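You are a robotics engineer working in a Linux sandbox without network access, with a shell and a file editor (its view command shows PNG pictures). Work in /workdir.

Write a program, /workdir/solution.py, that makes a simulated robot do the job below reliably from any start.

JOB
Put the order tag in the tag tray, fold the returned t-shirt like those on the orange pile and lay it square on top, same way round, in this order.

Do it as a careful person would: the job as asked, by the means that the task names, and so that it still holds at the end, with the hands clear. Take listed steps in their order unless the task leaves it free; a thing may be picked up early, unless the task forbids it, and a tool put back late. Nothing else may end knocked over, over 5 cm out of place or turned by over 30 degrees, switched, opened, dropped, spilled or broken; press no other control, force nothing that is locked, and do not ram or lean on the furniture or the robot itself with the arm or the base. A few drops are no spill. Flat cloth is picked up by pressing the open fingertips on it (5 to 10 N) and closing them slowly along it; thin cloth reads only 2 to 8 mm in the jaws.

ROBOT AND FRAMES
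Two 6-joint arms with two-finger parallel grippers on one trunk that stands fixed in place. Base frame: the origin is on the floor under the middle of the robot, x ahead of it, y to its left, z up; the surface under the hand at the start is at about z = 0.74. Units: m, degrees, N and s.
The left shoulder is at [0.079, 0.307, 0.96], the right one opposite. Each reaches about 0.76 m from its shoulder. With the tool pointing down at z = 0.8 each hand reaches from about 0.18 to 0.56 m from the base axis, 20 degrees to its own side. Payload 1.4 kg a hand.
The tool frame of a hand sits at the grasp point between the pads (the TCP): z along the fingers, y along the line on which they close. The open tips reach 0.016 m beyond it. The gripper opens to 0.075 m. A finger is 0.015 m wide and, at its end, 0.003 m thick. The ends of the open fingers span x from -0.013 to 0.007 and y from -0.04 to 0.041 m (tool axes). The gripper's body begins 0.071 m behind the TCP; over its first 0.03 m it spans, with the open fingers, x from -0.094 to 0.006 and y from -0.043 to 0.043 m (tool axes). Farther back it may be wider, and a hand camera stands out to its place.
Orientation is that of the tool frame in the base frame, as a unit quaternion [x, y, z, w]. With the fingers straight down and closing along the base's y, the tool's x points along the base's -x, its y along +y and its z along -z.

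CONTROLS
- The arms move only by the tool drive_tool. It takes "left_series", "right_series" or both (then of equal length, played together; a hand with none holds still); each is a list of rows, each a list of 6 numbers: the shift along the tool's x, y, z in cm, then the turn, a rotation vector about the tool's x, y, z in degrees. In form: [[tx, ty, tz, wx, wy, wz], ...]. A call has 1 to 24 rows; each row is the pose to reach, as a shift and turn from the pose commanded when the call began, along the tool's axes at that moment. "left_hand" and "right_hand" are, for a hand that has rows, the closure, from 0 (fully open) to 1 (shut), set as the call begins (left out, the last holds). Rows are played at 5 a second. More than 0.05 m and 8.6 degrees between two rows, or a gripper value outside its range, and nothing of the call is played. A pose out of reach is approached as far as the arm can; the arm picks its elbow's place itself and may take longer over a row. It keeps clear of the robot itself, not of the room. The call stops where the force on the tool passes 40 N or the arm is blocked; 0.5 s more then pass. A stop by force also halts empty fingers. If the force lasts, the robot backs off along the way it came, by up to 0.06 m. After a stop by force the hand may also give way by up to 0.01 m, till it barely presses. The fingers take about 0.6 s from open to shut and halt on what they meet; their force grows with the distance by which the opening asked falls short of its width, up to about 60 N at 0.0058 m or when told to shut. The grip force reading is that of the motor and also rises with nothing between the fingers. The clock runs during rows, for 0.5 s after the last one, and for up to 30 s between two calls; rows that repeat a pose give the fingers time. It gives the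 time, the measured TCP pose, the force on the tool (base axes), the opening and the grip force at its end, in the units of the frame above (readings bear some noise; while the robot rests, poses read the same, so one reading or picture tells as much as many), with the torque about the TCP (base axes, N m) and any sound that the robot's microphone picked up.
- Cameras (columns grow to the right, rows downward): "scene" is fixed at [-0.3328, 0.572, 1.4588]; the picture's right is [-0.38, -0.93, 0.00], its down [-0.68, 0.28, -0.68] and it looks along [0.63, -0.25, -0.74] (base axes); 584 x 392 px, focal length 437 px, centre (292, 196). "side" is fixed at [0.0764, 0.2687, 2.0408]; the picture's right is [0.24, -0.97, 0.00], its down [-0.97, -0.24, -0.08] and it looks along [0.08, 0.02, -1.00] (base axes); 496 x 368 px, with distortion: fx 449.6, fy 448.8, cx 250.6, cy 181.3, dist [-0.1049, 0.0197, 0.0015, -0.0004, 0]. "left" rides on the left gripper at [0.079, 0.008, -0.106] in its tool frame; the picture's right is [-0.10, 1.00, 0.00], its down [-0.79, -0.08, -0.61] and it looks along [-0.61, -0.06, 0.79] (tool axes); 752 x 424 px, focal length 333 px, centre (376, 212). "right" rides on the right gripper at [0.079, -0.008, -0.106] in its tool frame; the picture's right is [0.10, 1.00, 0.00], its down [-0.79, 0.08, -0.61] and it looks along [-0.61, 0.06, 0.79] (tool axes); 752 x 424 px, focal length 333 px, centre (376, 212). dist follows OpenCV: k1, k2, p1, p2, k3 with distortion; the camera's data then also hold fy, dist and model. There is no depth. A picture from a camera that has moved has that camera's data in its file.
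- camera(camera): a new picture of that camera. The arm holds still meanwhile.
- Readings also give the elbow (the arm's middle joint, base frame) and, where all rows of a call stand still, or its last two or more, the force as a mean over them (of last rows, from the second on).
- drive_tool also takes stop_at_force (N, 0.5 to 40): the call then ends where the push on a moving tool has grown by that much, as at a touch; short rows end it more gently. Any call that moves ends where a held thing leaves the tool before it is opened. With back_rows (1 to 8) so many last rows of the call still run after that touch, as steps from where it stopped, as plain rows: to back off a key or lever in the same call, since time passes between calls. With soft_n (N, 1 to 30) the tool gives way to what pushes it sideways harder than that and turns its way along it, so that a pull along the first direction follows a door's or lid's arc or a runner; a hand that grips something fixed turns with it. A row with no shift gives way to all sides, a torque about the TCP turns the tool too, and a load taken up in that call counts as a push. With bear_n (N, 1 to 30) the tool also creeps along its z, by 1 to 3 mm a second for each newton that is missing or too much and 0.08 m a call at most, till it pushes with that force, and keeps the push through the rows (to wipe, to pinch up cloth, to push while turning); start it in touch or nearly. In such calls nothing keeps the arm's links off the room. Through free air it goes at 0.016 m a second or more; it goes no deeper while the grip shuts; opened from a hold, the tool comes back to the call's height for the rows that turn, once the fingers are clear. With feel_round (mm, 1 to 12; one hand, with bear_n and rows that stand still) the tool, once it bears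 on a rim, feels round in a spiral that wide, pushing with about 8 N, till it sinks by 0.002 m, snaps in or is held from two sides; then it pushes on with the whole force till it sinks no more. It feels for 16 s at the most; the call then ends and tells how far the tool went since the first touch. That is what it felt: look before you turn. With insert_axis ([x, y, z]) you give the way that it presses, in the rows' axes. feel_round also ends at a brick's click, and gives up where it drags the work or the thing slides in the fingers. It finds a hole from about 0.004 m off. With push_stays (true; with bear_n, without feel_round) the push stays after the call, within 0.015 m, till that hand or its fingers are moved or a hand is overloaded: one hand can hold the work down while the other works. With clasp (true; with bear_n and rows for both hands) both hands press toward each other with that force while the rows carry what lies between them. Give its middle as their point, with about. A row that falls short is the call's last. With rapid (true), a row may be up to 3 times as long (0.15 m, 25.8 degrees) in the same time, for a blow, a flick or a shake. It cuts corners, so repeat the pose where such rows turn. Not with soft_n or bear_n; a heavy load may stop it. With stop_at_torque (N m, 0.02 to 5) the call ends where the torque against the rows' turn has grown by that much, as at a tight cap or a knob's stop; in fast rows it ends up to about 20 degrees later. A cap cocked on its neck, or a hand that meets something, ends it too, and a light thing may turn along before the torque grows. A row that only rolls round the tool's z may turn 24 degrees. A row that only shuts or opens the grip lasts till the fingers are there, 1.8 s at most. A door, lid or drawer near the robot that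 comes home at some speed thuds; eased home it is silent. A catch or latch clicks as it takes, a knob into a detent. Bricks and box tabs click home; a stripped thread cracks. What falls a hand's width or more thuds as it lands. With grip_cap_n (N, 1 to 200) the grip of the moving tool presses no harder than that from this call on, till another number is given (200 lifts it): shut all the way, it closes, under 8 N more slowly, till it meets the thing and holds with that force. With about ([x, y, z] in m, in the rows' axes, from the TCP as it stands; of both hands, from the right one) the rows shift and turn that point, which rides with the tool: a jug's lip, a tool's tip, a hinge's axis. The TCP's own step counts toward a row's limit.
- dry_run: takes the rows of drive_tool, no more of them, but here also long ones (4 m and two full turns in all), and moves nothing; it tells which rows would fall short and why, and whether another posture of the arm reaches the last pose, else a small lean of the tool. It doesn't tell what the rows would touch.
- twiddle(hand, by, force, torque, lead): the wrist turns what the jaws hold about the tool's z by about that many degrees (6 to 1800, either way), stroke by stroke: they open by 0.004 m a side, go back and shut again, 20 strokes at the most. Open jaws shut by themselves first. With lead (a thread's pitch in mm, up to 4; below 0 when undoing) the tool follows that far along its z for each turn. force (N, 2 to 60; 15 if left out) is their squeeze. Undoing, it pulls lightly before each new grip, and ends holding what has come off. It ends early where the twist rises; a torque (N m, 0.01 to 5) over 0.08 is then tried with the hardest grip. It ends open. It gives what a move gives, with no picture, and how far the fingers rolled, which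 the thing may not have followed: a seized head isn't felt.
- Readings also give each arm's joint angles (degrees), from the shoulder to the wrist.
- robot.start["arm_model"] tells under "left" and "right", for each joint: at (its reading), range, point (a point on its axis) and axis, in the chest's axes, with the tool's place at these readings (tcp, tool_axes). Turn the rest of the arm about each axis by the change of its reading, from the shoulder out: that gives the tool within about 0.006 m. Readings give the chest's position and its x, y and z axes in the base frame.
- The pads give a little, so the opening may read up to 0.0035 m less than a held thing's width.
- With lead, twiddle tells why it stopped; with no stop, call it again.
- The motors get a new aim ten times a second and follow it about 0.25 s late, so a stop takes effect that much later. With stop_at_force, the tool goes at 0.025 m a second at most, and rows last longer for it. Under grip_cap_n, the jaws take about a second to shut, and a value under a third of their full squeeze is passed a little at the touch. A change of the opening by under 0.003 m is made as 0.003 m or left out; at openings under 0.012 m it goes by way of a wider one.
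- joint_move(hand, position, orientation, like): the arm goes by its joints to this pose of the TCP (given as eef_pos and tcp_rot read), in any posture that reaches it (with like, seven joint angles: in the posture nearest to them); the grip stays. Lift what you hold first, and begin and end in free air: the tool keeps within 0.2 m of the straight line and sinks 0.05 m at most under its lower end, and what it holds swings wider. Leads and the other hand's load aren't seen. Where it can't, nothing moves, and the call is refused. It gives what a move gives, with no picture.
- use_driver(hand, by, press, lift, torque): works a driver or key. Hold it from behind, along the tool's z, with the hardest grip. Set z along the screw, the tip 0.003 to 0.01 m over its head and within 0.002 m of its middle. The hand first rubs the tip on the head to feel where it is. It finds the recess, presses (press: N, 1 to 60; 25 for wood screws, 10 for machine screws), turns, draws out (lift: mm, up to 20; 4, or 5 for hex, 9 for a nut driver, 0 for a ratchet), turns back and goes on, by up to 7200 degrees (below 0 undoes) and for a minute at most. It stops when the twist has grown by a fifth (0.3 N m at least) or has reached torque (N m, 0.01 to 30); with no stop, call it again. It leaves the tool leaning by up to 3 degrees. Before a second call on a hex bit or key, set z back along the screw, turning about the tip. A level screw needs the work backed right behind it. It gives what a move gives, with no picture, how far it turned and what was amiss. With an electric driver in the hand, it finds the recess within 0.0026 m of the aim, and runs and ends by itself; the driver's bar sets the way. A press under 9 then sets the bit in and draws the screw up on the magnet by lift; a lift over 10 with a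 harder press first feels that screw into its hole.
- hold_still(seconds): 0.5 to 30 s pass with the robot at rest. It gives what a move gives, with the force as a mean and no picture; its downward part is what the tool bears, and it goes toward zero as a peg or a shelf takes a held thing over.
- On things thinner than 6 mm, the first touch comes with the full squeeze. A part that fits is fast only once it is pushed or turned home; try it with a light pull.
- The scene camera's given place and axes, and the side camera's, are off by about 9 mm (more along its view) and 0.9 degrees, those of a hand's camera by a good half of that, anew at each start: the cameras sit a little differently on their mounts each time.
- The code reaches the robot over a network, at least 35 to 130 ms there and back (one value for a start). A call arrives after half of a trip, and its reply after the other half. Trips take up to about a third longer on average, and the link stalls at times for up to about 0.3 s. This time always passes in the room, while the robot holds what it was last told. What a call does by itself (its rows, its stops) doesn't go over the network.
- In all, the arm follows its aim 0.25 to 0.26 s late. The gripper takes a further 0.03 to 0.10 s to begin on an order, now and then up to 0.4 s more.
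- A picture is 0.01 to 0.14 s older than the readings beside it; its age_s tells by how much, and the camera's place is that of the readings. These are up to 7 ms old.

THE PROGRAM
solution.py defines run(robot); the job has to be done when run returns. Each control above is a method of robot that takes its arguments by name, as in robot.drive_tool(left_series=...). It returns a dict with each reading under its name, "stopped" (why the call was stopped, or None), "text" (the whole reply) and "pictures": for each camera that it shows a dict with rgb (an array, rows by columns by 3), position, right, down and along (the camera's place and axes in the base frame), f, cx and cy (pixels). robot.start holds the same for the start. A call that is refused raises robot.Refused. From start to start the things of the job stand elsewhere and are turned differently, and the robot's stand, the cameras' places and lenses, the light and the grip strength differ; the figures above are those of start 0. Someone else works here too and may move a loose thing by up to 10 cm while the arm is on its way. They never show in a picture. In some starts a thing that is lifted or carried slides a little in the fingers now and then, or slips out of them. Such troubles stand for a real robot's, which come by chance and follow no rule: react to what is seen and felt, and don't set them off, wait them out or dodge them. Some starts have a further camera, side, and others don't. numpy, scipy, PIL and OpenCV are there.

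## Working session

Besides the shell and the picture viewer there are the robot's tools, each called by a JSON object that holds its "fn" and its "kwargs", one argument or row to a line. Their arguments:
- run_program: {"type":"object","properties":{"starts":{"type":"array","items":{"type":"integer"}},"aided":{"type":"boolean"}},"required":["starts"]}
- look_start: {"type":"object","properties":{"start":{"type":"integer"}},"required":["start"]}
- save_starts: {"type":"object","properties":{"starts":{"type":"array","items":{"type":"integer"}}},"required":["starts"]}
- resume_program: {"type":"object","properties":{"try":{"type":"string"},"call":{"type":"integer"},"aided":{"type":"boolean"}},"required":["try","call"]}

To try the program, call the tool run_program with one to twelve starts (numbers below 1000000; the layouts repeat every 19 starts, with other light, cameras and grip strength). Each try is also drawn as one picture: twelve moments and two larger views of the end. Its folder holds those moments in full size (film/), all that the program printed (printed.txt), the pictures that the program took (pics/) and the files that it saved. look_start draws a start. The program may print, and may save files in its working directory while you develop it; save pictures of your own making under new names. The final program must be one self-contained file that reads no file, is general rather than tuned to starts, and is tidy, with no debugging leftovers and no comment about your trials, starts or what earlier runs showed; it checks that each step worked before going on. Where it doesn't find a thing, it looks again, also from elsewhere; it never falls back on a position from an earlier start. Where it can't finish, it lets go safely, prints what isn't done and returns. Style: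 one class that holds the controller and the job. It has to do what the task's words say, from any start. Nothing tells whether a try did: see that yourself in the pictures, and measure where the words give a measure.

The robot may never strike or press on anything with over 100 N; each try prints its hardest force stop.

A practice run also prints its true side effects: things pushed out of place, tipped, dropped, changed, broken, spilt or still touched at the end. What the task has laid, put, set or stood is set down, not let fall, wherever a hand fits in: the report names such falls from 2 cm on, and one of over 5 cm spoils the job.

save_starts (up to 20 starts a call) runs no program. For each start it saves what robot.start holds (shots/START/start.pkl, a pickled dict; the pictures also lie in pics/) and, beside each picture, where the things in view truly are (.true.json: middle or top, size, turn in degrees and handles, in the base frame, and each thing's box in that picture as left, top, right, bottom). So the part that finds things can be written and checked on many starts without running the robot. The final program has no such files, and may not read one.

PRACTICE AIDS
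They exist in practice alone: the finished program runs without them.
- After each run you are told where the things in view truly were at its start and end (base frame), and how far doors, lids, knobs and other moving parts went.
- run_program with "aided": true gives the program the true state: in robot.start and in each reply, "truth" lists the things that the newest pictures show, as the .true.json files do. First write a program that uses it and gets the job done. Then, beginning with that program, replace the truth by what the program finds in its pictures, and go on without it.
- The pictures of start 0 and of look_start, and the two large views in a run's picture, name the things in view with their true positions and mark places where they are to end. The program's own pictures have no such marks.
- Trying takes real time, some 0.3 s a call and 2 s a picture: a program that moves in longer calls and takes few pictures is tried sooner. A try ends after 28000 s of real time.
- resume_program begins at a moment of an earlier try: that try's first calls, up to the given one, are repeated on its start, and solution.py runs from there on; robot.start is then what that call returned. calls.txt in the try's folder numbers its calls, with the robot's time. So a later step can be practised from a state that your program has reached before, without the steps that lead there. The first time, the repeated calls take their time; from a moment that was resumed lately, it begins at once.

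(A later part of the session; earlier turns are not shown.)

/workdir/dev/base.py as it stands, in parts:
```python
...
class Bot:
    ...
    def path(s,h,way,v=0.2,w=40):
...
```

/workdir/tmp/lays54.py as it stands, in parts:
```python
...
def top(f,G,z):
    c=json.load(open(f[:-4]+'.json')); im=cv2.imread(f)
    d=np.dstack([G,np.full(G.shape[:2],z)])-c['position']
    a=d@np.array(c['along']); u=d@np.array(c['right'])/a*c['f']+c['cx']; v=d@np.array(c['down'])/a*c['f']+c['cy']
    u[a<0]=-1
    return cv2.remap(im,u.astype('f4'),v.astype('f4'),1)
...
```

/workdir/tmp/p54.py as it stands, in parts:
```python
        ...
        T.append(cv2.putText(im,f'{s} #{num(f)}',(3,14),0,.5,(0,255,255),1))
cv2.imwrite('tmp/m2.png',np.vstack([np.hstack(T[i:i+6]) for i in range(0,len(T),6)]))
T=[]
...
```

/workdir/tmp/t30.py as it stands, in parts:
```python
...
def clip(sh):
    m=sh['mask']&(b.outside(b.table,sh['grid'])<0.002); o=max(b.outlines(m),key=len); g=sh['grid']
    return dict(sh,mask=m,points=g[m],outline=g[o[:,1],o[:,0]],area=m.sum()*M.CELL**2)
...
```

{"fn": "run_program", "kwargs": {
  "starts": [212,213,214,215,216,217,218,219,220,221]
}}

```text
start 212: the program crashed; ended at 1584 s after 1058 calls; force stops 0; side effects: rn tray was pushed out of place; rn tee is still touched; picture: runs/055_start212/film.png
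truly, at the start (base frame, m): order tag middle [0.508, 0.039, 0.749], turned 97.0 degrees; tray top [0.57, 0.19, 0.744], turned -90.0 degrees; returned t-shirt middle [0.52, -0.231, 0.762], its own corners (two of the hem, then the upper outer ends) [[0.484, -0.273, 0.743], [0.521, -0.224, 0.742], [0.576, -0.273, 0.741], [0.432, -0.145, 0.742]], the middle of its top edge [0.547, -0.18, 0.742], 22% lying open; ear plug box middle [0.43, 0.723, 0.783], turned -88.0 degrees; ear plug box middle [0.52, 0.723, 0.783], turned -88.0 degrees
truly, at the end (base frame, m): order tag middle [0.571, 0.348, 0.753], turned 79.0 degrees; tray top [0.567, 0.349, 0.744], turned -90.0 degrees; returned t-shirt middle [0.455, -0.027, 1.102], its own corners (two of the hem, then the upper outer ends) [[0.507, 0.171, 0.982], [0.476, 0.109, 1.271], [0.443, -0.136, 1.223], [0.408, -0.089, 0.878]], the middle of its top edge [0.444, -0.036, 1.124], 13% lying open
Traceback (most recent call last):
  File "solution.py", line 2243, in run
    try: s.work()
         ~~~~~~^^
  File "solution.py", line 2125, in work
    while steps and self.persist(steps[0], MOST_TRIES):
                    ~~~~~~~~~~~~^^^^^^^^^^^^^^^^^^^^^^
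  File "solution.py", line 2222, in persist
    return super().persist(logged,tries)
           ~~~~~~~~~~~~~~~^^^^^^^^^^^^^^
  File "solution.py", line 2115, in persist
    step()
    ~~~~^^
  File "solution.py", line 2218, in logged
    try: step()
         ~~~~^^
  File "solution.py", line 2091, in fold_and_pile
    self.pile_up(*self.fold(*self.spread(self.watch(self.hanging_place()))))
                             ~~~~~~~~~~~^^^^^^^^^^^^^^^^^^^^^^^^^^^^^^^^^^
  File "solution.py", line 2201, in spread
    r=super().spread(*a); s.state('flat'); s.say('FLAT',r[1]); return r
  File "solution.py", line 1483, in spread
    final = self.shake_out(shirt, place, tried)
  File "solution.py", line 1457, in shake_out
    width = self.pinch(poses, shirt) and self.lift_and_stretch(lift)
                                         ~~~~~~~~~~~~~~~~~~~~~^^^^^^
  File "solution.py", line 2197, in lift_and_stretch
    w=super().lift_and_stretch(*a); s.say('width',w); return w
  File "solution.py", line 1289, in lift_and_stretch
    if width > 0.6 or not self.move_pair([(high, 0.0, width, HANG_HEIGHT)]):
                          ~~~~~~~~~~~~~~^^^^^^^^^^^^^^^^^^^^^^^^^^^^^^^^^^^
  File "solution.py", line 1254, in move_pair
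    return bool(poses) and self.move({hand: [pose[hand] for pose in poses] for hand in HANDS}, **options)
                           ~~~~~~~~~^^^^^^^^^^^^^^^^^^^^^^^^^^^^^^^^^^^^^^^^^^^^^^^^^^^^^^^^^^^^^^^^^^^^^
  File "solution.py", line 349, in move
    stopped = self.call('drive_tool', **arguments)['stopped']
              ~~~~~~~~~^^^^^^^^^^^^^^^^^^^^^^^^^^^
  File "solution.py", line 2238, in capped
    if time.time()>STOP_AT or time.time()-s.t0>4050: raise Budget()
                                                     ^^^^^^^^^^^^^^
<run_path>.Budget

start 213: the program ran to its end; ended at 1125 s after 744 calls; force stops 2, the hardest at 40 N; side effects: none; picture: runs/055_start213/film.png
truly, at the start (base frame, m): order tag middle [0.39, 0.147, 0.749], turned 71.0 degrees; tray top [0.52, 0.24, 0.744], turned -90.0 degrees; returned t-shirt middle [0.519, -0.112, 0.762], its own corners (two of the hem, then the upper outer ends) [[0.477, -0.148, 0.743], [0.522, -0.106, 0.742], [0.567, -0.164, 0.741], [0.447, -0.013, 0.742]], the middle of its top edge [0.554, -0.067, 0.742], 22% lying open; tag tray middle [0.52, 0.24, 0.757], turned -90.0 degrees
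truly, at the end (base frame, m): order tag middle [0.515, 0.21, 0.753], turned 40.0 degrees; tray top [0.522, 0.241, 0.744], turned -89.0 degrees; returned t-shirt middle [0.533, -0.477, 0.815], its own corners (two of the hem, then the upper outer ends) [[0.64, -0.454, 0.811], [0.611, -0.514, 0.819], [0.53, -0.469, 0.807], [0.565, -0.428, 0.822]], the middle of its top edge [0.632, -0.531, 0.804], 28% lying open; folded orange t-shirt middle [0.545, -0.471, 0.792], turned -108.0 degrees; folded orange t-shirt middle [0.547, -0.49, 0.771], turned -107.0 degrees; ear plug box middle [0.38, 0.773, 0.783], turned -88.0 degrees; folded orange t-shirt middle [0.549, -0.49, 0.75], turned -107.0 degrees

start 214: the program crashed; ended at 1509 s after 945 calls; force stops 0; side effects: rn tray was pushed out of place; rn tee is still touched; picture: runs/055_start214/film.png
truly, at the start (base frame, m): order tag middle [0.308, -0.063, 0.749], turned -10.0 degrees; tray top [0.406, 0.225, 0.744], turned -5.0 degrees; returned t-shirt middle [0.447, -0.23, 0.762], its own corners (two of the hem, then the upper outer ends) [[0.392, -0.236, 0.743], [0.453, -0.226, 0.742], [0.458, -0.299, 0.741], [0.443, -0.107, 0.742]], the middle of its top edge [0.502, -0.212, 0.742], 22% lying open; tag tray middle [0.406, 0.225, 0.757], turned -5.0 degrees; folded orange t-shirt middle [0.497, -0.552, 0.792], turned -106.0 degrees; folded orange t-shirt middle [0.498, -0.564, 0.771], turned -105.0 degrees; folded orange t-shirt middle [0.505, -0.557, 0.75], turned -108.0 degrees
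truly, at the end (base frame, m): order tag middle [0.413, 0.292, 0.753], turned 77.0 degrees; tray top [0.408, 0.294, 0.744], turned -5.0 degrees; returned t-shirt middle [0.436, -0.026, 0.745], its own corners (two of the hem, then the upper outer ends) [[0.662, 0.133, 0.751], [0.653, -0.157, 0.745], [0.354, -0.19, 0.741], [0.327, 0.162, 0.741]], the middle of its top edge [0.242, -0.035, 0.742], 91% lying open; folded orange t-shirt middle [0.497, -0.552, 0.792], turned -106.0 degrees; folded orange t-shirt middle [0.505, -0.557, 0.75], turned -108.0 degrees; folded orange t-shirt middle [0.498, -0.564, 0.771], turned -105.0 degrees
Traceback (most recent call last):
  File "solution.py", line 2243, in run
    try: s.work()
         ~~~~~~^^
  File "solution.py", line 2125, in work
    while steps and self.persist(steps[0], MOST_TRIES):
                    ~~~~~~~~~~~~^^^^^^^^^^^^^^^^^^^^^^
  File "solution.py", line 2222, in persist
    return super().persist(logged,tries)
           ~~~~~~~~~~~~~~~^^^^^^^^^^^^^^
  File "solution.py", line 2115, in persist
    step()
    ~~~~^^
  File "solution.py", line 2218, in logged
    try: step()
         ~~~~^^
  File "solution.py", line 2091, in fold_and_pile
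    self.pile_up(*self.fold(*self.spread(self.watch(self.hanging_place()))))
                  ~~~~~~~~~^^^^^^^^^^^^^^^^^^^^^^^^^^^^^^^^^^^^^^^^^^^^^^^^
  File "solution.py", line 1620, in fold
    shirt = self.fold_sides(shirt, place)
  File "solution.py", line 2203, in fold_sides
    r=super().fold_sides(*a); s.state('strip'); s.say('STRIP'); return r
  File "solution.py", line 1572, in fold_sides
    if attempt == 5 or not self.fold_flaps(shirt, flaps, place[2] - 90 * side, attempt == 0):
                           ~~~~~~~~~~~~~~~^^^^^^^^^^^^^^^^^^^^^^^^^^^^^^^^^^^^^^^^^^^^^^^^^^
  File "solution.py", line 1561, in fold_flaps
    self.fold_over(ways, shirt, 0.03, 2)
    ~~~~~~~~~~~~~~^^^^^^^^^^^^^^^^^^^^^^
  File "solution.py", line 1523, in fold_over
    held = self.move({hand: way[1:-1] for hand, way in ways.items()}, 0.15)
  File "solution.py", line 349, in move
    stopped = self.call('drive_tool', **arguments)['stopped']
              ~~~~~~~~~^^^^^^^^^^^^^^^^^^^^^^^^^^^
  File "solution.py", line 2238, in capped
    if time.time()>STOP_AT or time.time()-s.t0>4050: raise Budget()
                                                     ^^^^^^^^^^^^^^
<run_path>.Budget

start 215: the program crashed; ended at 1453 s after 908 calls; force stops 0; side effects: rn tray was pushed out of place; rn tee is still touched; picture: runs/055_start215/film.png
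truly, at the start (base frame, m): order tag middle [0.358, -0.201, 0.749], turned -40.0 degrees; tray top [0.611, -0.144, 0.744], turned 47.0 degrees; returned t-shirt middle [0.305, -0.424, 0.762], its own corners (two of the hem, then the upper outer ends) [[0.251, -0.412, 0.743], [0.312, -0.421, 0.742], [0.294, -0.493, 0.741], [0.339, -0.305, 0.742]], the middle of its top edge [0.363, -0.423, 0.742], 22% lying open; folded orange t-shirt middle [0.092, -0.699, 0.792], turned -148.0 degrees; tag tray middle [0.611, -0.144, 0.757], turned 47.0 degrees; folded orange t-shirt middle [0.083, -0.71, 0.771], turned -146.0 degrees; folded orange t-shirt middle [0.092, -0.71, 0.75], turned -149.0 degrees
truly, at the end (base frame, m): order tag middle [0.433, -0.684, 0.753], turned 15.0 degrees; tray top [0.438, -0.68, 0.744], turned 47.0 degrees; returned t-shirt middle [0.482, -0.342, 0.747], its own corners (two of the hem, then the upper outer ends) [[0.612, -0.12, 0.742], [0.721, -0.386, 0.761], [0.525, -0.432, 0.741], [0.294, -0.246, 0.74]], the middle of its top edge [0.366, -0.402, 0.742], 75% lying open; tag tray middle [0.438, -0.68, 0.757], turned 47.0 degrees; folded orange t-shirt middle [0.092, -0.71, 0.75], turned -149.0 degrees; folded orange t-shirt middle [0.092, -0.699, 0.792], turned -148.0 degrees; folded orange t-shirt middle [0.083, -0.71, 0.771], turned -146.0 degrees
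 last):
  File "<frozen runpy>", line 203, in _run_module_as_main
  File "<frozen runpy>", line 88, in _run_code
  File "solution.py", line 2243, in run
    try: s.work()
         ~~~~~~^^
  File "solution.py", line 2125, in work
    while steps and self.persist(steps[0], MOST_TRIES):
                    ~~~~~~~~~~~~^^^^^^^^^^^^^^^^^^^^^^
  File "solution.py", line 2222, in persist
    return super().persist(logged,tries)
           ~~~~~~~~~~~~~~~^^^^^^^^^^^^^^
  File "solution.py", line 2115, in persist
    step()
    ~~~~^^
  File "solution.py", line 2218, in logged
    try: step()
         ~~~~^^
  File "solution.py", line 2091, in fold_and_pile
    self.pile_up(*self.fold(*self.spread(self.watch(self.hanging_place()))))
                             ~~~~~~~~~~~^^^^^^^^^^^^^^^^^^^^^^^^^^^^^^^^^^
  File "solution.py", line 2201, in spread
    r=super().spread(*a); s.state('flat'); s.say('FLAT',r[1]); return r
  File "solution.py", line 1483, in spread
    final = self.shake_out(shirt, place, tried)
  File "solution.py", line 1471, in shake_out
    self.lay_out(width, self.plan_lay(width, depth, margin), depth)
    ~~~~~~~~~~~~^^^^^^^^^^^^^^^^^^^^^^^^^^^^^^^^^^^^^^^^^^^^^^^^^^^
  File "solution.py", line 2191, in lay_out
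    s.say('lay',*a); s.nl+=1; return super().lay_out(*a)
                                     ~~~~~~~~~~~~~~~^^^^
  File "solution.py", line 1372, in lay_out
    self.let_go(HANDS, {hand: [self.shifted(hand, self.aimed(hand), -0.025 * way)] for hand in HANDS})
    ~~~~~~~~~~~^^^^^^^^^^^^^^^^^^^^^^^^^^^^^^^^^^^^^^^^^^^^^^^^^^^^^^^^^^^^^^^^^^^^^^^^^^^^^^^^^^^^^^^
  File "solution.py", line 1203, in let_go
    self.set_jaws(hands, opening)
    ~~~~~~~~~~~~~^^^^^^^^^^^^^^^^
  File "solution.py", line 2174, in set_jaws
    r=super().set_jaws(hands,opening,**k)
  File "solution.py", line 368, in set_jaws
    return self.move({hand: [self.aimed(hand)] for hand in hands}, opening=opening, **options)
           ~~~~~~~~~^^^^^^^^^^^^^^^^^^^^^^^^^^^^^^^^^^^^^^^^^^^^^^^^^^^^^^^^^^^^^^^^^^^^^^^^^^
  File "solution.py", line 349, in move
    stopped = self.call('drive_tool', **arguments)['stopped']
              ~~~~~~~~~^^^^^^^^^^^^^^^^^^^^^^^^^^^
  File "solution.py", line 2238, in capped
    if time.time()>STOP_AT or time.time()-s.t0>4050: raise Budget()
                                                     ^^^^^^^^^^^^^^
<run_path>.Budget

start 216: the program crashed; ended at 1501 s after 992 calls; force stops 0; side effects: rn pile was pushed out of place; picture: runs/055_start216/film.png
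truly, at the start (base frame, m): order tag middle [0.062, 0.477, 0.749], turned 97.0 degrees; tray top [0.163, 0.573, 0.744], turned -45.0 degrees; returned t-shirt middle [0.438, 0.234, 0.762], its own corners (two of the hem, then the upper outer ends) [[0.426, 0.18, 0.743], [0.436, 0.241, 0.742], [0.507, 0.223, 0.741], [0.319, 0.268, 0.742]], the middle of its top edge [0.437, 0.292, 0.742], 22% lying open; tag tray middle [0.163, 0.573, 0.757], turned -45.0 degrees; folded orange t-shirt middle [0.661, 0.065, 0.792], turned -13.0 degrees; folded orange t-shirt middle [0.671, 0.064, 0.771], turned -11.0 degrees; folded orange t-shirt middle [0.667, 0.07, 0.75], turned -14.0 degrees
truly, at the end (base frame, m): order tag middle [0.166, 0.575, 0.753], turned 71.0 degrees; tray top [0.165, 0.571, 0.744], turned -45.0 degrees; returned t-shirt middle [0.503, 0.22, 0.749], its own corners (two of the hem, then the upper outer ends) [[0.718, 0.177, 0.762], [0.69, 0.099, 0.756], [0.387, 0.242, 0.765], [0.43, 0.362, 0.741]], the middle of its top edge [0.312, 0.268, 0.742], 55% lying open; tag tray middle [0.165, 0.571, 0.757], turned -45.0 degrees; folded orange t-shirt middle [0.448, 0.691, 0.792], turned -13.0 degrees; folded orange t-shirt middle [0.459, 0.684, 0.771], turned -11.0 degrees; folded orange t-shirt middle [0.454, 0.686, 0.75], turned -13.0 degrees
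Traceback (most recent call last):
  File "solution.py", line 2243, in run
    try: s.work()
         ~~~~~~^^
  File "solution.py", line 2125, in work
    while steps and self.persist(steps[0], MOST_TRIES):
                    ~~~~~~~~~~~~^^^^^^^^^^^^^^^^^^^^^^
  File "solution.py", line 2222, in persist
    return super().persist(logged,tries)
           ~~~~~~~~~~~~~~~^^^^^^^^^^^^^^
  File "solution.py", line 2115, in persist
    step()
    ~~~~^^
  File "solution.py", line 2218, in logged
    try: step()
         ~~~~^^
  File "solution.py", line 2091, in fold_and_pile
    self.pile_up(*self.fold(*self.spread(self.watch(self.hanging_place()))))
                  ~~~~~~~~~^^^^^^^^^^^^^^^^^^^^^^^^^^^^^^^^^^^^^^^^^^^^^^^^
  File "solution.py", line 1620, in fold
    shirt = self.fold_sides(shirt, place)
  File "solution.py", line 2203, in fold_sides
    r=super().fold_sides(*a); s.state('strip'); s.say('STRIP'); return r
  File "solution.py", line 1574, in fold_sides
    shirt = self.watch(shirt['middle'])
  File "solution.py", line 2161, in watch
    sh=super().watch(*a,**k); s.record(sh); return sh
  File "solution.py", line 971, in watch
    views.append(self.peek(hand, self.lookout(hand, middle, swing * (1 + 2 * attempt), distance)))
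                 ~~~~~~~~~^^^^^^^^^^^^^^^^^^^^^^^^^^^^^^^^^^^^^^^^^^^^^^^^^^^^^^^^^^^^^^^^^^^^^^^
  File "solution.py", line 759, in peek
    self.travel(hand, pose, 0.18, opening=0.0)
    ~~~~~~~~~~~^^^^^^^^^^^^^^^^^^^^^^^^^^^^^^^
  File "solution.py", line 417, in travel
    if clear and self.move({hand: way}, speed, opening):
                 ~~~~~~~~~^^^^^^^^^^^^^^^^^^^^^^^^^^^^^
  File "solution.py", line 349, in move
    stopped = self.call('drive_tool', **arguments)['stopped']
              ~~~~~~~~~^^^^^^^^^^^^^^^^^^^^^^^^^^^
  File "solution.py", line 2238, in capped
    if time.time()>STOP_AT or time.time()-s.t0>4050: raise Budget()
                                                     ^^^^^^^^^^^^^^
<run_path>.Budget

start 217: the program ran to its end; ended at 1004 s after 671 calls; force stops 0; side effects: none; picture: runs/055_start217/film.png
truly, at the start (base frame, m): order tag middle [0.288, 0.207, 0.749], turned -154.0 degrees; tray top [0.456, 0.311, 0.744], turned -175.0 degrees; returned t-shirt middle [0.469, 0.04, 0.762], its own corners (two of the hem, then the upper outer ends) [[0.422, 0.011, 0.743], [0.472, 0.046, 0.742], [0.509, -0.017, 0.741], [0.411, 0.149, 0.742]], the middle of its top edge [0.51, 0.081, 0.742], 22% lying open; tag tray middle [0.456, 0.311, 0.757], turned -175.0 degrees; folded orange t-shirt middle [0.457, -0.297, 0.792], turned -120.0 degrees; folded orange t-shirt middle [0.454, -0.301, 0.771], turned -119.0 degrees; folded orange t-shirt middle [0.462, -0.299, 0.75], turned -122.0 degrees
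truly, at the end (base frame, m): order tag middle [0.46, 0.314, 0.753], turned -87.0 degrees; tray top [0.456, 0.314, 0.744], turned -175.0 degrees; returned t-shirt middle [0.459, -0.289, 0.815], its own corners (two of the hem, then the upper outer ends) [[0.544, -0.305, 0.813], [0.527, -0.366, 0.812], [0.412, -0.326, 0.811], [0.494, -0.258, 0.819]], the middle of its top edge [0.547, -0.352, 0.807], 27% lying open; tag tray middle [0.456, 0.314, 0.757], turned -175.0 degrees; folded orange t-shirt middle [0.472, -0.294, 0.792], turned -127.0 degrees; folded orange t-shirt middle [0.472, -0.31, 0.771], turned -127.0 degrees; folded orange t-shirt middle [0.473, -0.312, 0.75], turned -128.0 degrees

start 218: the program ran to its end; ended at 994 s after 656 calls; force stops 1, the hardest at 49 N; side effects: none; picture: runs/055_start218/film.png
truly, at the start (base frame, m): order tag middle [0.377, 0.306, 0.749], turned -157.0 degrees; tray top [0.57, 0.24, 0.744], turned -90.0 degrees; returned t-shirt middle [0.564, -0.151, 0.762], its own corners (two of the hem, then the upper outer ends) [[0.509, -0.155, 0.743], [0.57, -0.147, 0.742], [0.573, -0.221, 0.741], [0.563, -0.028, 0.742]], the middle of its top edge [0.619, -0.134, 0.742], 22% lying open; ear plug box middle [0.43, 0.773, 0.783], turned -88.0 degrees
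truly, at the end (base frame, m): order tag middle [0.549, 0.239, 0.753], turned -172.0 degrees; tray top [0.568, 0.237, 0.744], turned -90.0 degrees; returned t-shirt middle [0.505, -0.435, 0.817], its own corners (two of the hem, then the upper outer ends) [[0.58, -0.332, 0.815], [0.601, -0.417, 0.819], [0.546, -0.406, 0.812], [0.476, -0.408, 0.825]], the middle of its top edge [0.59, -0.382, 0.811], 26% lying open; folded orange t-shirt middle [0.51, -0.429, 0.792], turned -63.0 degrees; folded orange t-shirt middle [0.514, -0.448, 0.771], turned -61.0 degrees; folded orange t-shirt middle [0.515, -0.447, 0.75], turned -61.0 degrees; ear plug box middle [0.43, 0.773, 0.783], turned -88.0 degrees

start 219: the program ran to its end; ended at 1372 s after 866 calls; force stops 0; side effects: none; picture: runs/055_start219/film.png
truly, at the start (base frame, m): order tag middle [0.348, 0.186, 0.749], turned 33.0 degrees; tray top [0.52, 0.34, 0.744], turned -90.0 degrees; returned t-shirt middle [0.501, 0.033, 0.762], its own corners (two of the hem, then the upper outer ends) [[0.448, 0.017, 0.743], [0.506, 0.038, 0.742], [0.524, -0.033, 0.741], [0.475, 0.153, 0.742]], the middle of its top edge [0.552, 0.061, 0.742], 22% lying open; tag tray middle [0.52, 0.34, 0.757], turned -90.0 degrees; folded orange t-shirt middle [0.549, -0.314, 0.792], turned -63.0 degrees; folded orange t-shirt middle [0.555, -0.323, 0.771], turned -62.0 degrees; folded orange t-shirt middle [0.557, -0.315, 0.75], turned -65.0 degrees
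truly, at the end (base frame, m): order tag middle [0.526, 0.344, 0.753], turned 94.0 degrees; tray top [0.522, 0.341, 0.744], turned -90.0 degrees; returned t-shirt middle [0.535, -0.314, 0.816], its own corners (two of the hem, then the upper outer ends) [[0.59, -0.222, 0.81], [0.608, -0.279, 0.814], [0.572, -0.325, 0.811], [0.502, -0.304, 0.814]], the middle of its top edge [0.629, -0.257, 0.804], 28% lying open; folded orange t-shirt middle [0.544, -0.303, 0.792], turned -57.0 degrees; tag tray middle [0.522, 0.341, 0.757], turned -90.0 degrees; folded orange t-shirt middle [0.553, -0.313, 0.771], turned -56.0 degrees

start 220: the program ran to its end; ended at 945 s after 643 calls; force stops 0; side effects: none; picture: runs/055_start220/film.png
truly, at the start (base frame, m): order tag middle [0.348, -0.02, 0.749], turned -177.0 degrees; tray top [0.52, 0.14, 0.744], turned -90.0 degrees; returned t-shirt middle [0.444, -0.234, 0.762], its own corners (two of the hem, then the upper outer ends) [[0.389, -0.239, 0.743], [0.45, -0.23, 0.742], [0.453, -0.304, 0.741], [0.443, -0.111, 0.742]], the middle of its top edge [0.499, -0.217, 0.742], 22% lying open; tag tray middle [0.52, 0.14, 0.757], turned -90.0 degrees
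truly, at the end (base frame, m): order tag middle [0.524, 0.135, 0.753], turned -169.0 degrees; tray top [0.522, 0.139, 0.744], turned -90.0 degrees; returned t-shirt middle [0.503, -0.604, 0.816], its own corners (two of the hem, then the upper outer ends) [[0.603, -0.607, 0.812], [0.572, -0.645, 0.814], [0.494, -0.636, 0.814], [0.555, -0.541, 0.823]], the middle of its top edge [0.589, -0.672, 0.804], 27% lying open; ear plug box middle [0.38, 0.673, 0.783], turned -88.0 degrees; folded orange t-shirt middle [0.515, -0.609, 0.792], turned -118.0 degrees; folded orange t-shirt middle [0.514, -0.617, 0.771], turned -117.0 degrees; folded orange t-shirt middle [0.513, -0.619, 0.75], turned -118.0 degrees

start 221: the program ran to its end; ended at 916 s after 616 calls; force stops 1, the hardest at 40 N; side effects: none; picture: runs/055_start221/film.png
truly, at the start (base frame, m): order tag middle [0.342, 0.293, 0.749], turned 46.0 degrees; tray top [0.52, 0.24, 0.744], turned -90.0 degrees; returned t-shirt middle [0.477, -0.071, 0.762], its own corners (two of the hem, then the upper outer ends) [[0.43, -0.1, 0.743], [0.48, -0.064, 0.742], [0.518, -0.128, 0.741], [0.418, 0.037, 0.742]], the middle of its top edge [0.518, -0.03, 0.742], 22% lying open; tag tray middle [0.52, 0.24, 0.757], turned -90.0 degrees
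truly, at the end (base frame, m): order tag middle [0.526, 0.241, 0.753], turned 83.0 degrees; tray top [0.523, 0.243, 0.744], turned -90.0 degrees; returned t-shirt middle [0.555, -0.476, 0.816], its own corners (two of the hem, then the upper outer ends) [[0.641, -0.508, 0.814], [0.629, -0.55, 0.814], [0.507, -0.518, 0.811], [0.583, -0.487, 0.807]], the middle of its top edge [0.637, -0.539, 0.812], 28% lying open; folded orange t-shirt middle [0.566, -0.476, 0.792], turned -123.0 degrees; folded orange t-shirt middle [0.563, -0.484, 0.771], turned -123.0 degrees; ear plug box middle [0.38, 0.773, 0.783], turned -88.0 degrees; folded orange t-shirt middle [0.564, -0.485, 0.75], turned -123.0 degrees
```

```bash
cd /workdir; cp solution_final.py solution.py; python -m py_compile solution.py && tail -4 solution.py; grep -c "Budget\|class Dev\|truth\|pickle" solution.py; for s in 212 213 214 215 216 217 218 219 220 221; do echo "== $s"; grep -h "FAILED\|INSPECT\|SLID\|fetch\|SETDOWN\|STOP\|width None" runs/055_start$s/trace.txt | cut -c1-110 | head -9; done; cat > tmp/p55.py <<'E'
import sys; sys.path.insert(0,'tmp')
from lays54 import *
def files(s): return sorted(glob.glob(f'runs/055_start{s}/pics/*.png'),key=lambda f:int(os.path.basename(f).split('_')[0]))
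P={213:(0.545,-0.471,-108),217:(0.472,-0.294,-127),218:(0.51,-0.429,-63),219:(0.544,-0.303,-57),220:(0.515,-0.609,-118),221:(0.566,-0.476,-123)}
T=[]
for s,p in P.items():
    a=np.radians(p[2]+90);R=np.array([[np.cos(a),np.sin(a)],[-np.sin(a),np.cos(a)]])
    X,Y=np.meshgrid(np.arange(.2,-.2,-.001),np.arange(.165,-.165,-.001),indexing='ij'); G=np.dstack([X,Y])@R+p[:2]
    for f in [f for f in files(s) if 'right' in f][-2:]:
        im=top(f,G,.82); im=np.clip(im*(200/max(1,np.percentile(im[...,2],97))),0,255).astype('u1')
        cv2.rectangle(im,(165-95,200-115),(165+95,200+115),(255,255,255),1)
        T.append(cv2.putText(im,f'{s}',(3,14),0,.5,(0,255,255),1))
cv2.imwrite('tmp/m2.png',np.vstack([np.hstack(T[i:i+6]) for i in range(0,len(T),6)]))
E
timeout 20 python tmp/p55.py
```

```text
def run(robot):
    ShirtFolder(robot).work()
0
== 212
[377] t=575/1681 FAILED RuntimeError('the t-shirt is not folded neatly')
[377] t=575/1681 SETDOWN {'left': False, 'right': False}
[697] t=1032/2866 FAILED RuntimeError('a side of the t-shirt is not folded in')
[697] t=1032/2866 SETDOWN {'left': False, 'right': False}
[995] t=1496/3784 FAILED RuntimeError('the t-shirt is not folded neatly')
[995] t=1496/3784 SETDOWN {'left': False, 'right': False}
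[1058] t=1584/3983 FAILED HANG_HEIGHT)]):
    if time.time()>STOP_AT or time.time()-s.t0>4050: raise Budget()
    if time.time()>STOP_AT or time.time()-s.t0>4050: raise Budget()
== 213
[551] t=841/2525 SLID True [-0.006  0.006 -2.062]
[582] t=884/2610 INSPECT True [-0.041 -0.014 -5.082]
[633] t=971/2718 STOP stopped in row 14 (right hand): the force on the tool passed its limit at 40 N (the read
[644] t=987/2739 STOP stopped in row 16 (right hand): the force on the tool passed its limit at 40 N (the read
[716] t=1091/2841 SLID True [-0.004 -0.    -2.742]
== 214
[256] t=386/1124 fetch
[756] t=1209/3277 FAILED RuntimeError('the t-shirt is not folded neatly')
[756] t=1209/3277 SETDOWN {'left': False, 'right': False}
[945] t=1509/3981 FAILED = 0):
    if time.time()>STOP_AT or time.time()-s.t0>4050: raise Budget()
    if time.time()>STOP_AT or time.time()-s.t0>4050: raise Budget()
== 215
[122] t=176/269 fetch
[145] t=211/415 fetch
[180] t=264/588 fetch
[215] t=313/721 fetch
[238] t=347/823 fetch
[273] t=401/997 fetch
[744] t=1180/3286 FAILED RuntimeError('the t-shirt is not spread out')
[744] t=1180/3286 SETDOWN {'left': False, 'right': False}
[908] t=1453/3963 FAILED ~~~~~~~~~~~~^^^^^^^^^^^^^^^^
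== 216
[61] t=89/196 STOP stopped in row 3 (left hand): the force on the tool changed by as much as was asked; the co
[160] t=200/360 SLID True [-0.001  0.001 -0.771]
[485] t=725/2052 FAILED RuntimeError('the t-shirt is not folded neatly')
[485] t=725/2052 SETDOWN {'left': False, 'right': False}
[664] t=987/2816 SETDOWN {'left': True, 'right': True}
[992] t=1501/3972 FAILED ^^^^^^^^^^^^^^^^^^^^^^^^^^^^^^^^^^^^^^^^^^^^^^^^^^^^^^^^^^^^
    if time.time()>STOP_AT or time.time()-s.t0>4050: raise Budget()
    if time.time()>STOP_AT or time.time()-s.t0>4050: raise Budget()
== 217
[502] t=758/2186 SLID True [0.002 0.007 0.187]
[534] t=805/2283 INSPECT True [-0.049 -0.016  0.266]
[649] t=976/2507 SLID True [ 0.019  0.006 -5.45 ]
== 218
[506] t=777/2134 STOP stopped in row 3 (right hand): the force on the tool passed its limit at 49 N (the readi
[511] t=782/2139 SLID True [-0.004  0.01  -1.102]
[543] t=828/2230 INSPECT True [-0.049 -0.001  0.874]
[634] t=966/2408 SLID True [-0.009  0.005  1.219]
== 219
[397] t=636/1828 FAILED RuntimeError('the t-shirt is not folded neatly')
[397] t=636/1828 SETDOWN {'left': False, 'right': False}
[730] t=1155/2982 SLID True [-0.006  0.006 -0.193]
[761] t=1204/3070 INSPECT True [-0.045  0.    -3.043]
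[844] t=1342/3218 SLID True [-2.000e-03  8.000e-03  3.898e+00]
== 220
[451] t=657/1793 SLID True [-0.004  0.006 -1.425]
[482] t=704/1934 INSPECT True [-0.047 -0.011 -6.176]
[621] t=917/2235 SLID True [0.003 0.008 0.377]
== 221
[438] t=645/1788 SLID True [-0.005  0.009 -1.759]
[469] t=688/1916 INSPECT True [-0.052 -0.012 -1.726]
[520] t=779/2049 STOP stopped in row 14 (right hand): the force on the tool passed its limit at 40 N (the read
[594] t=886/2190 SLID True [ 7.000e-03 -1.000e-03 -3.939e+00]
```

View /workdir/tmp/m2.png

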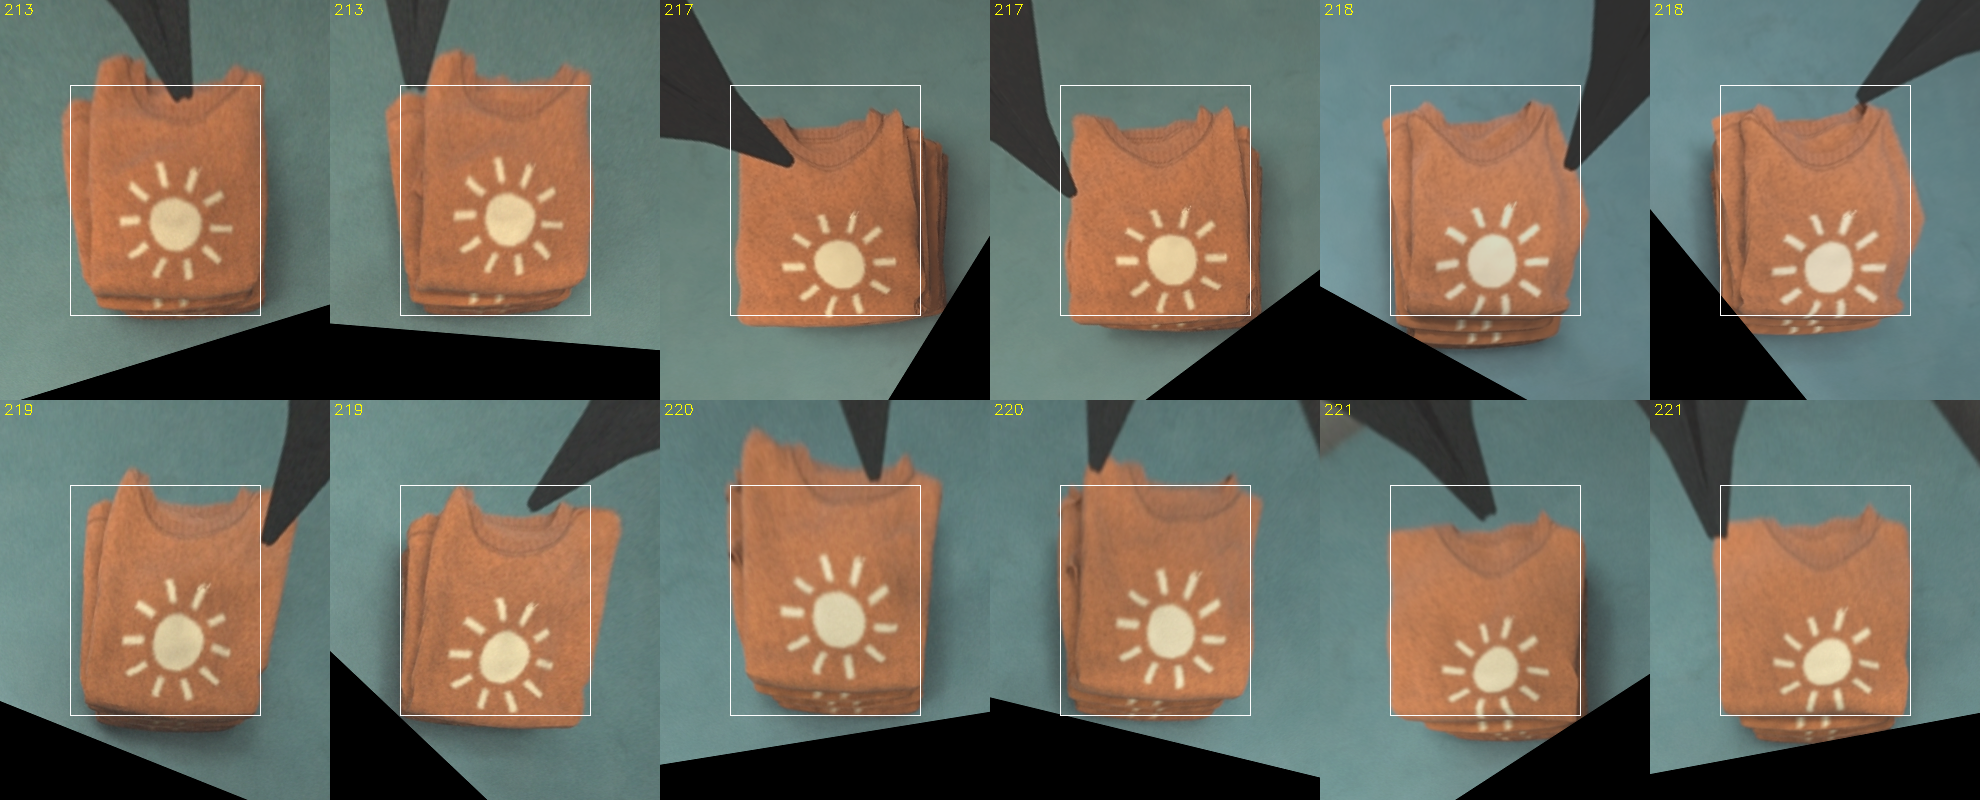

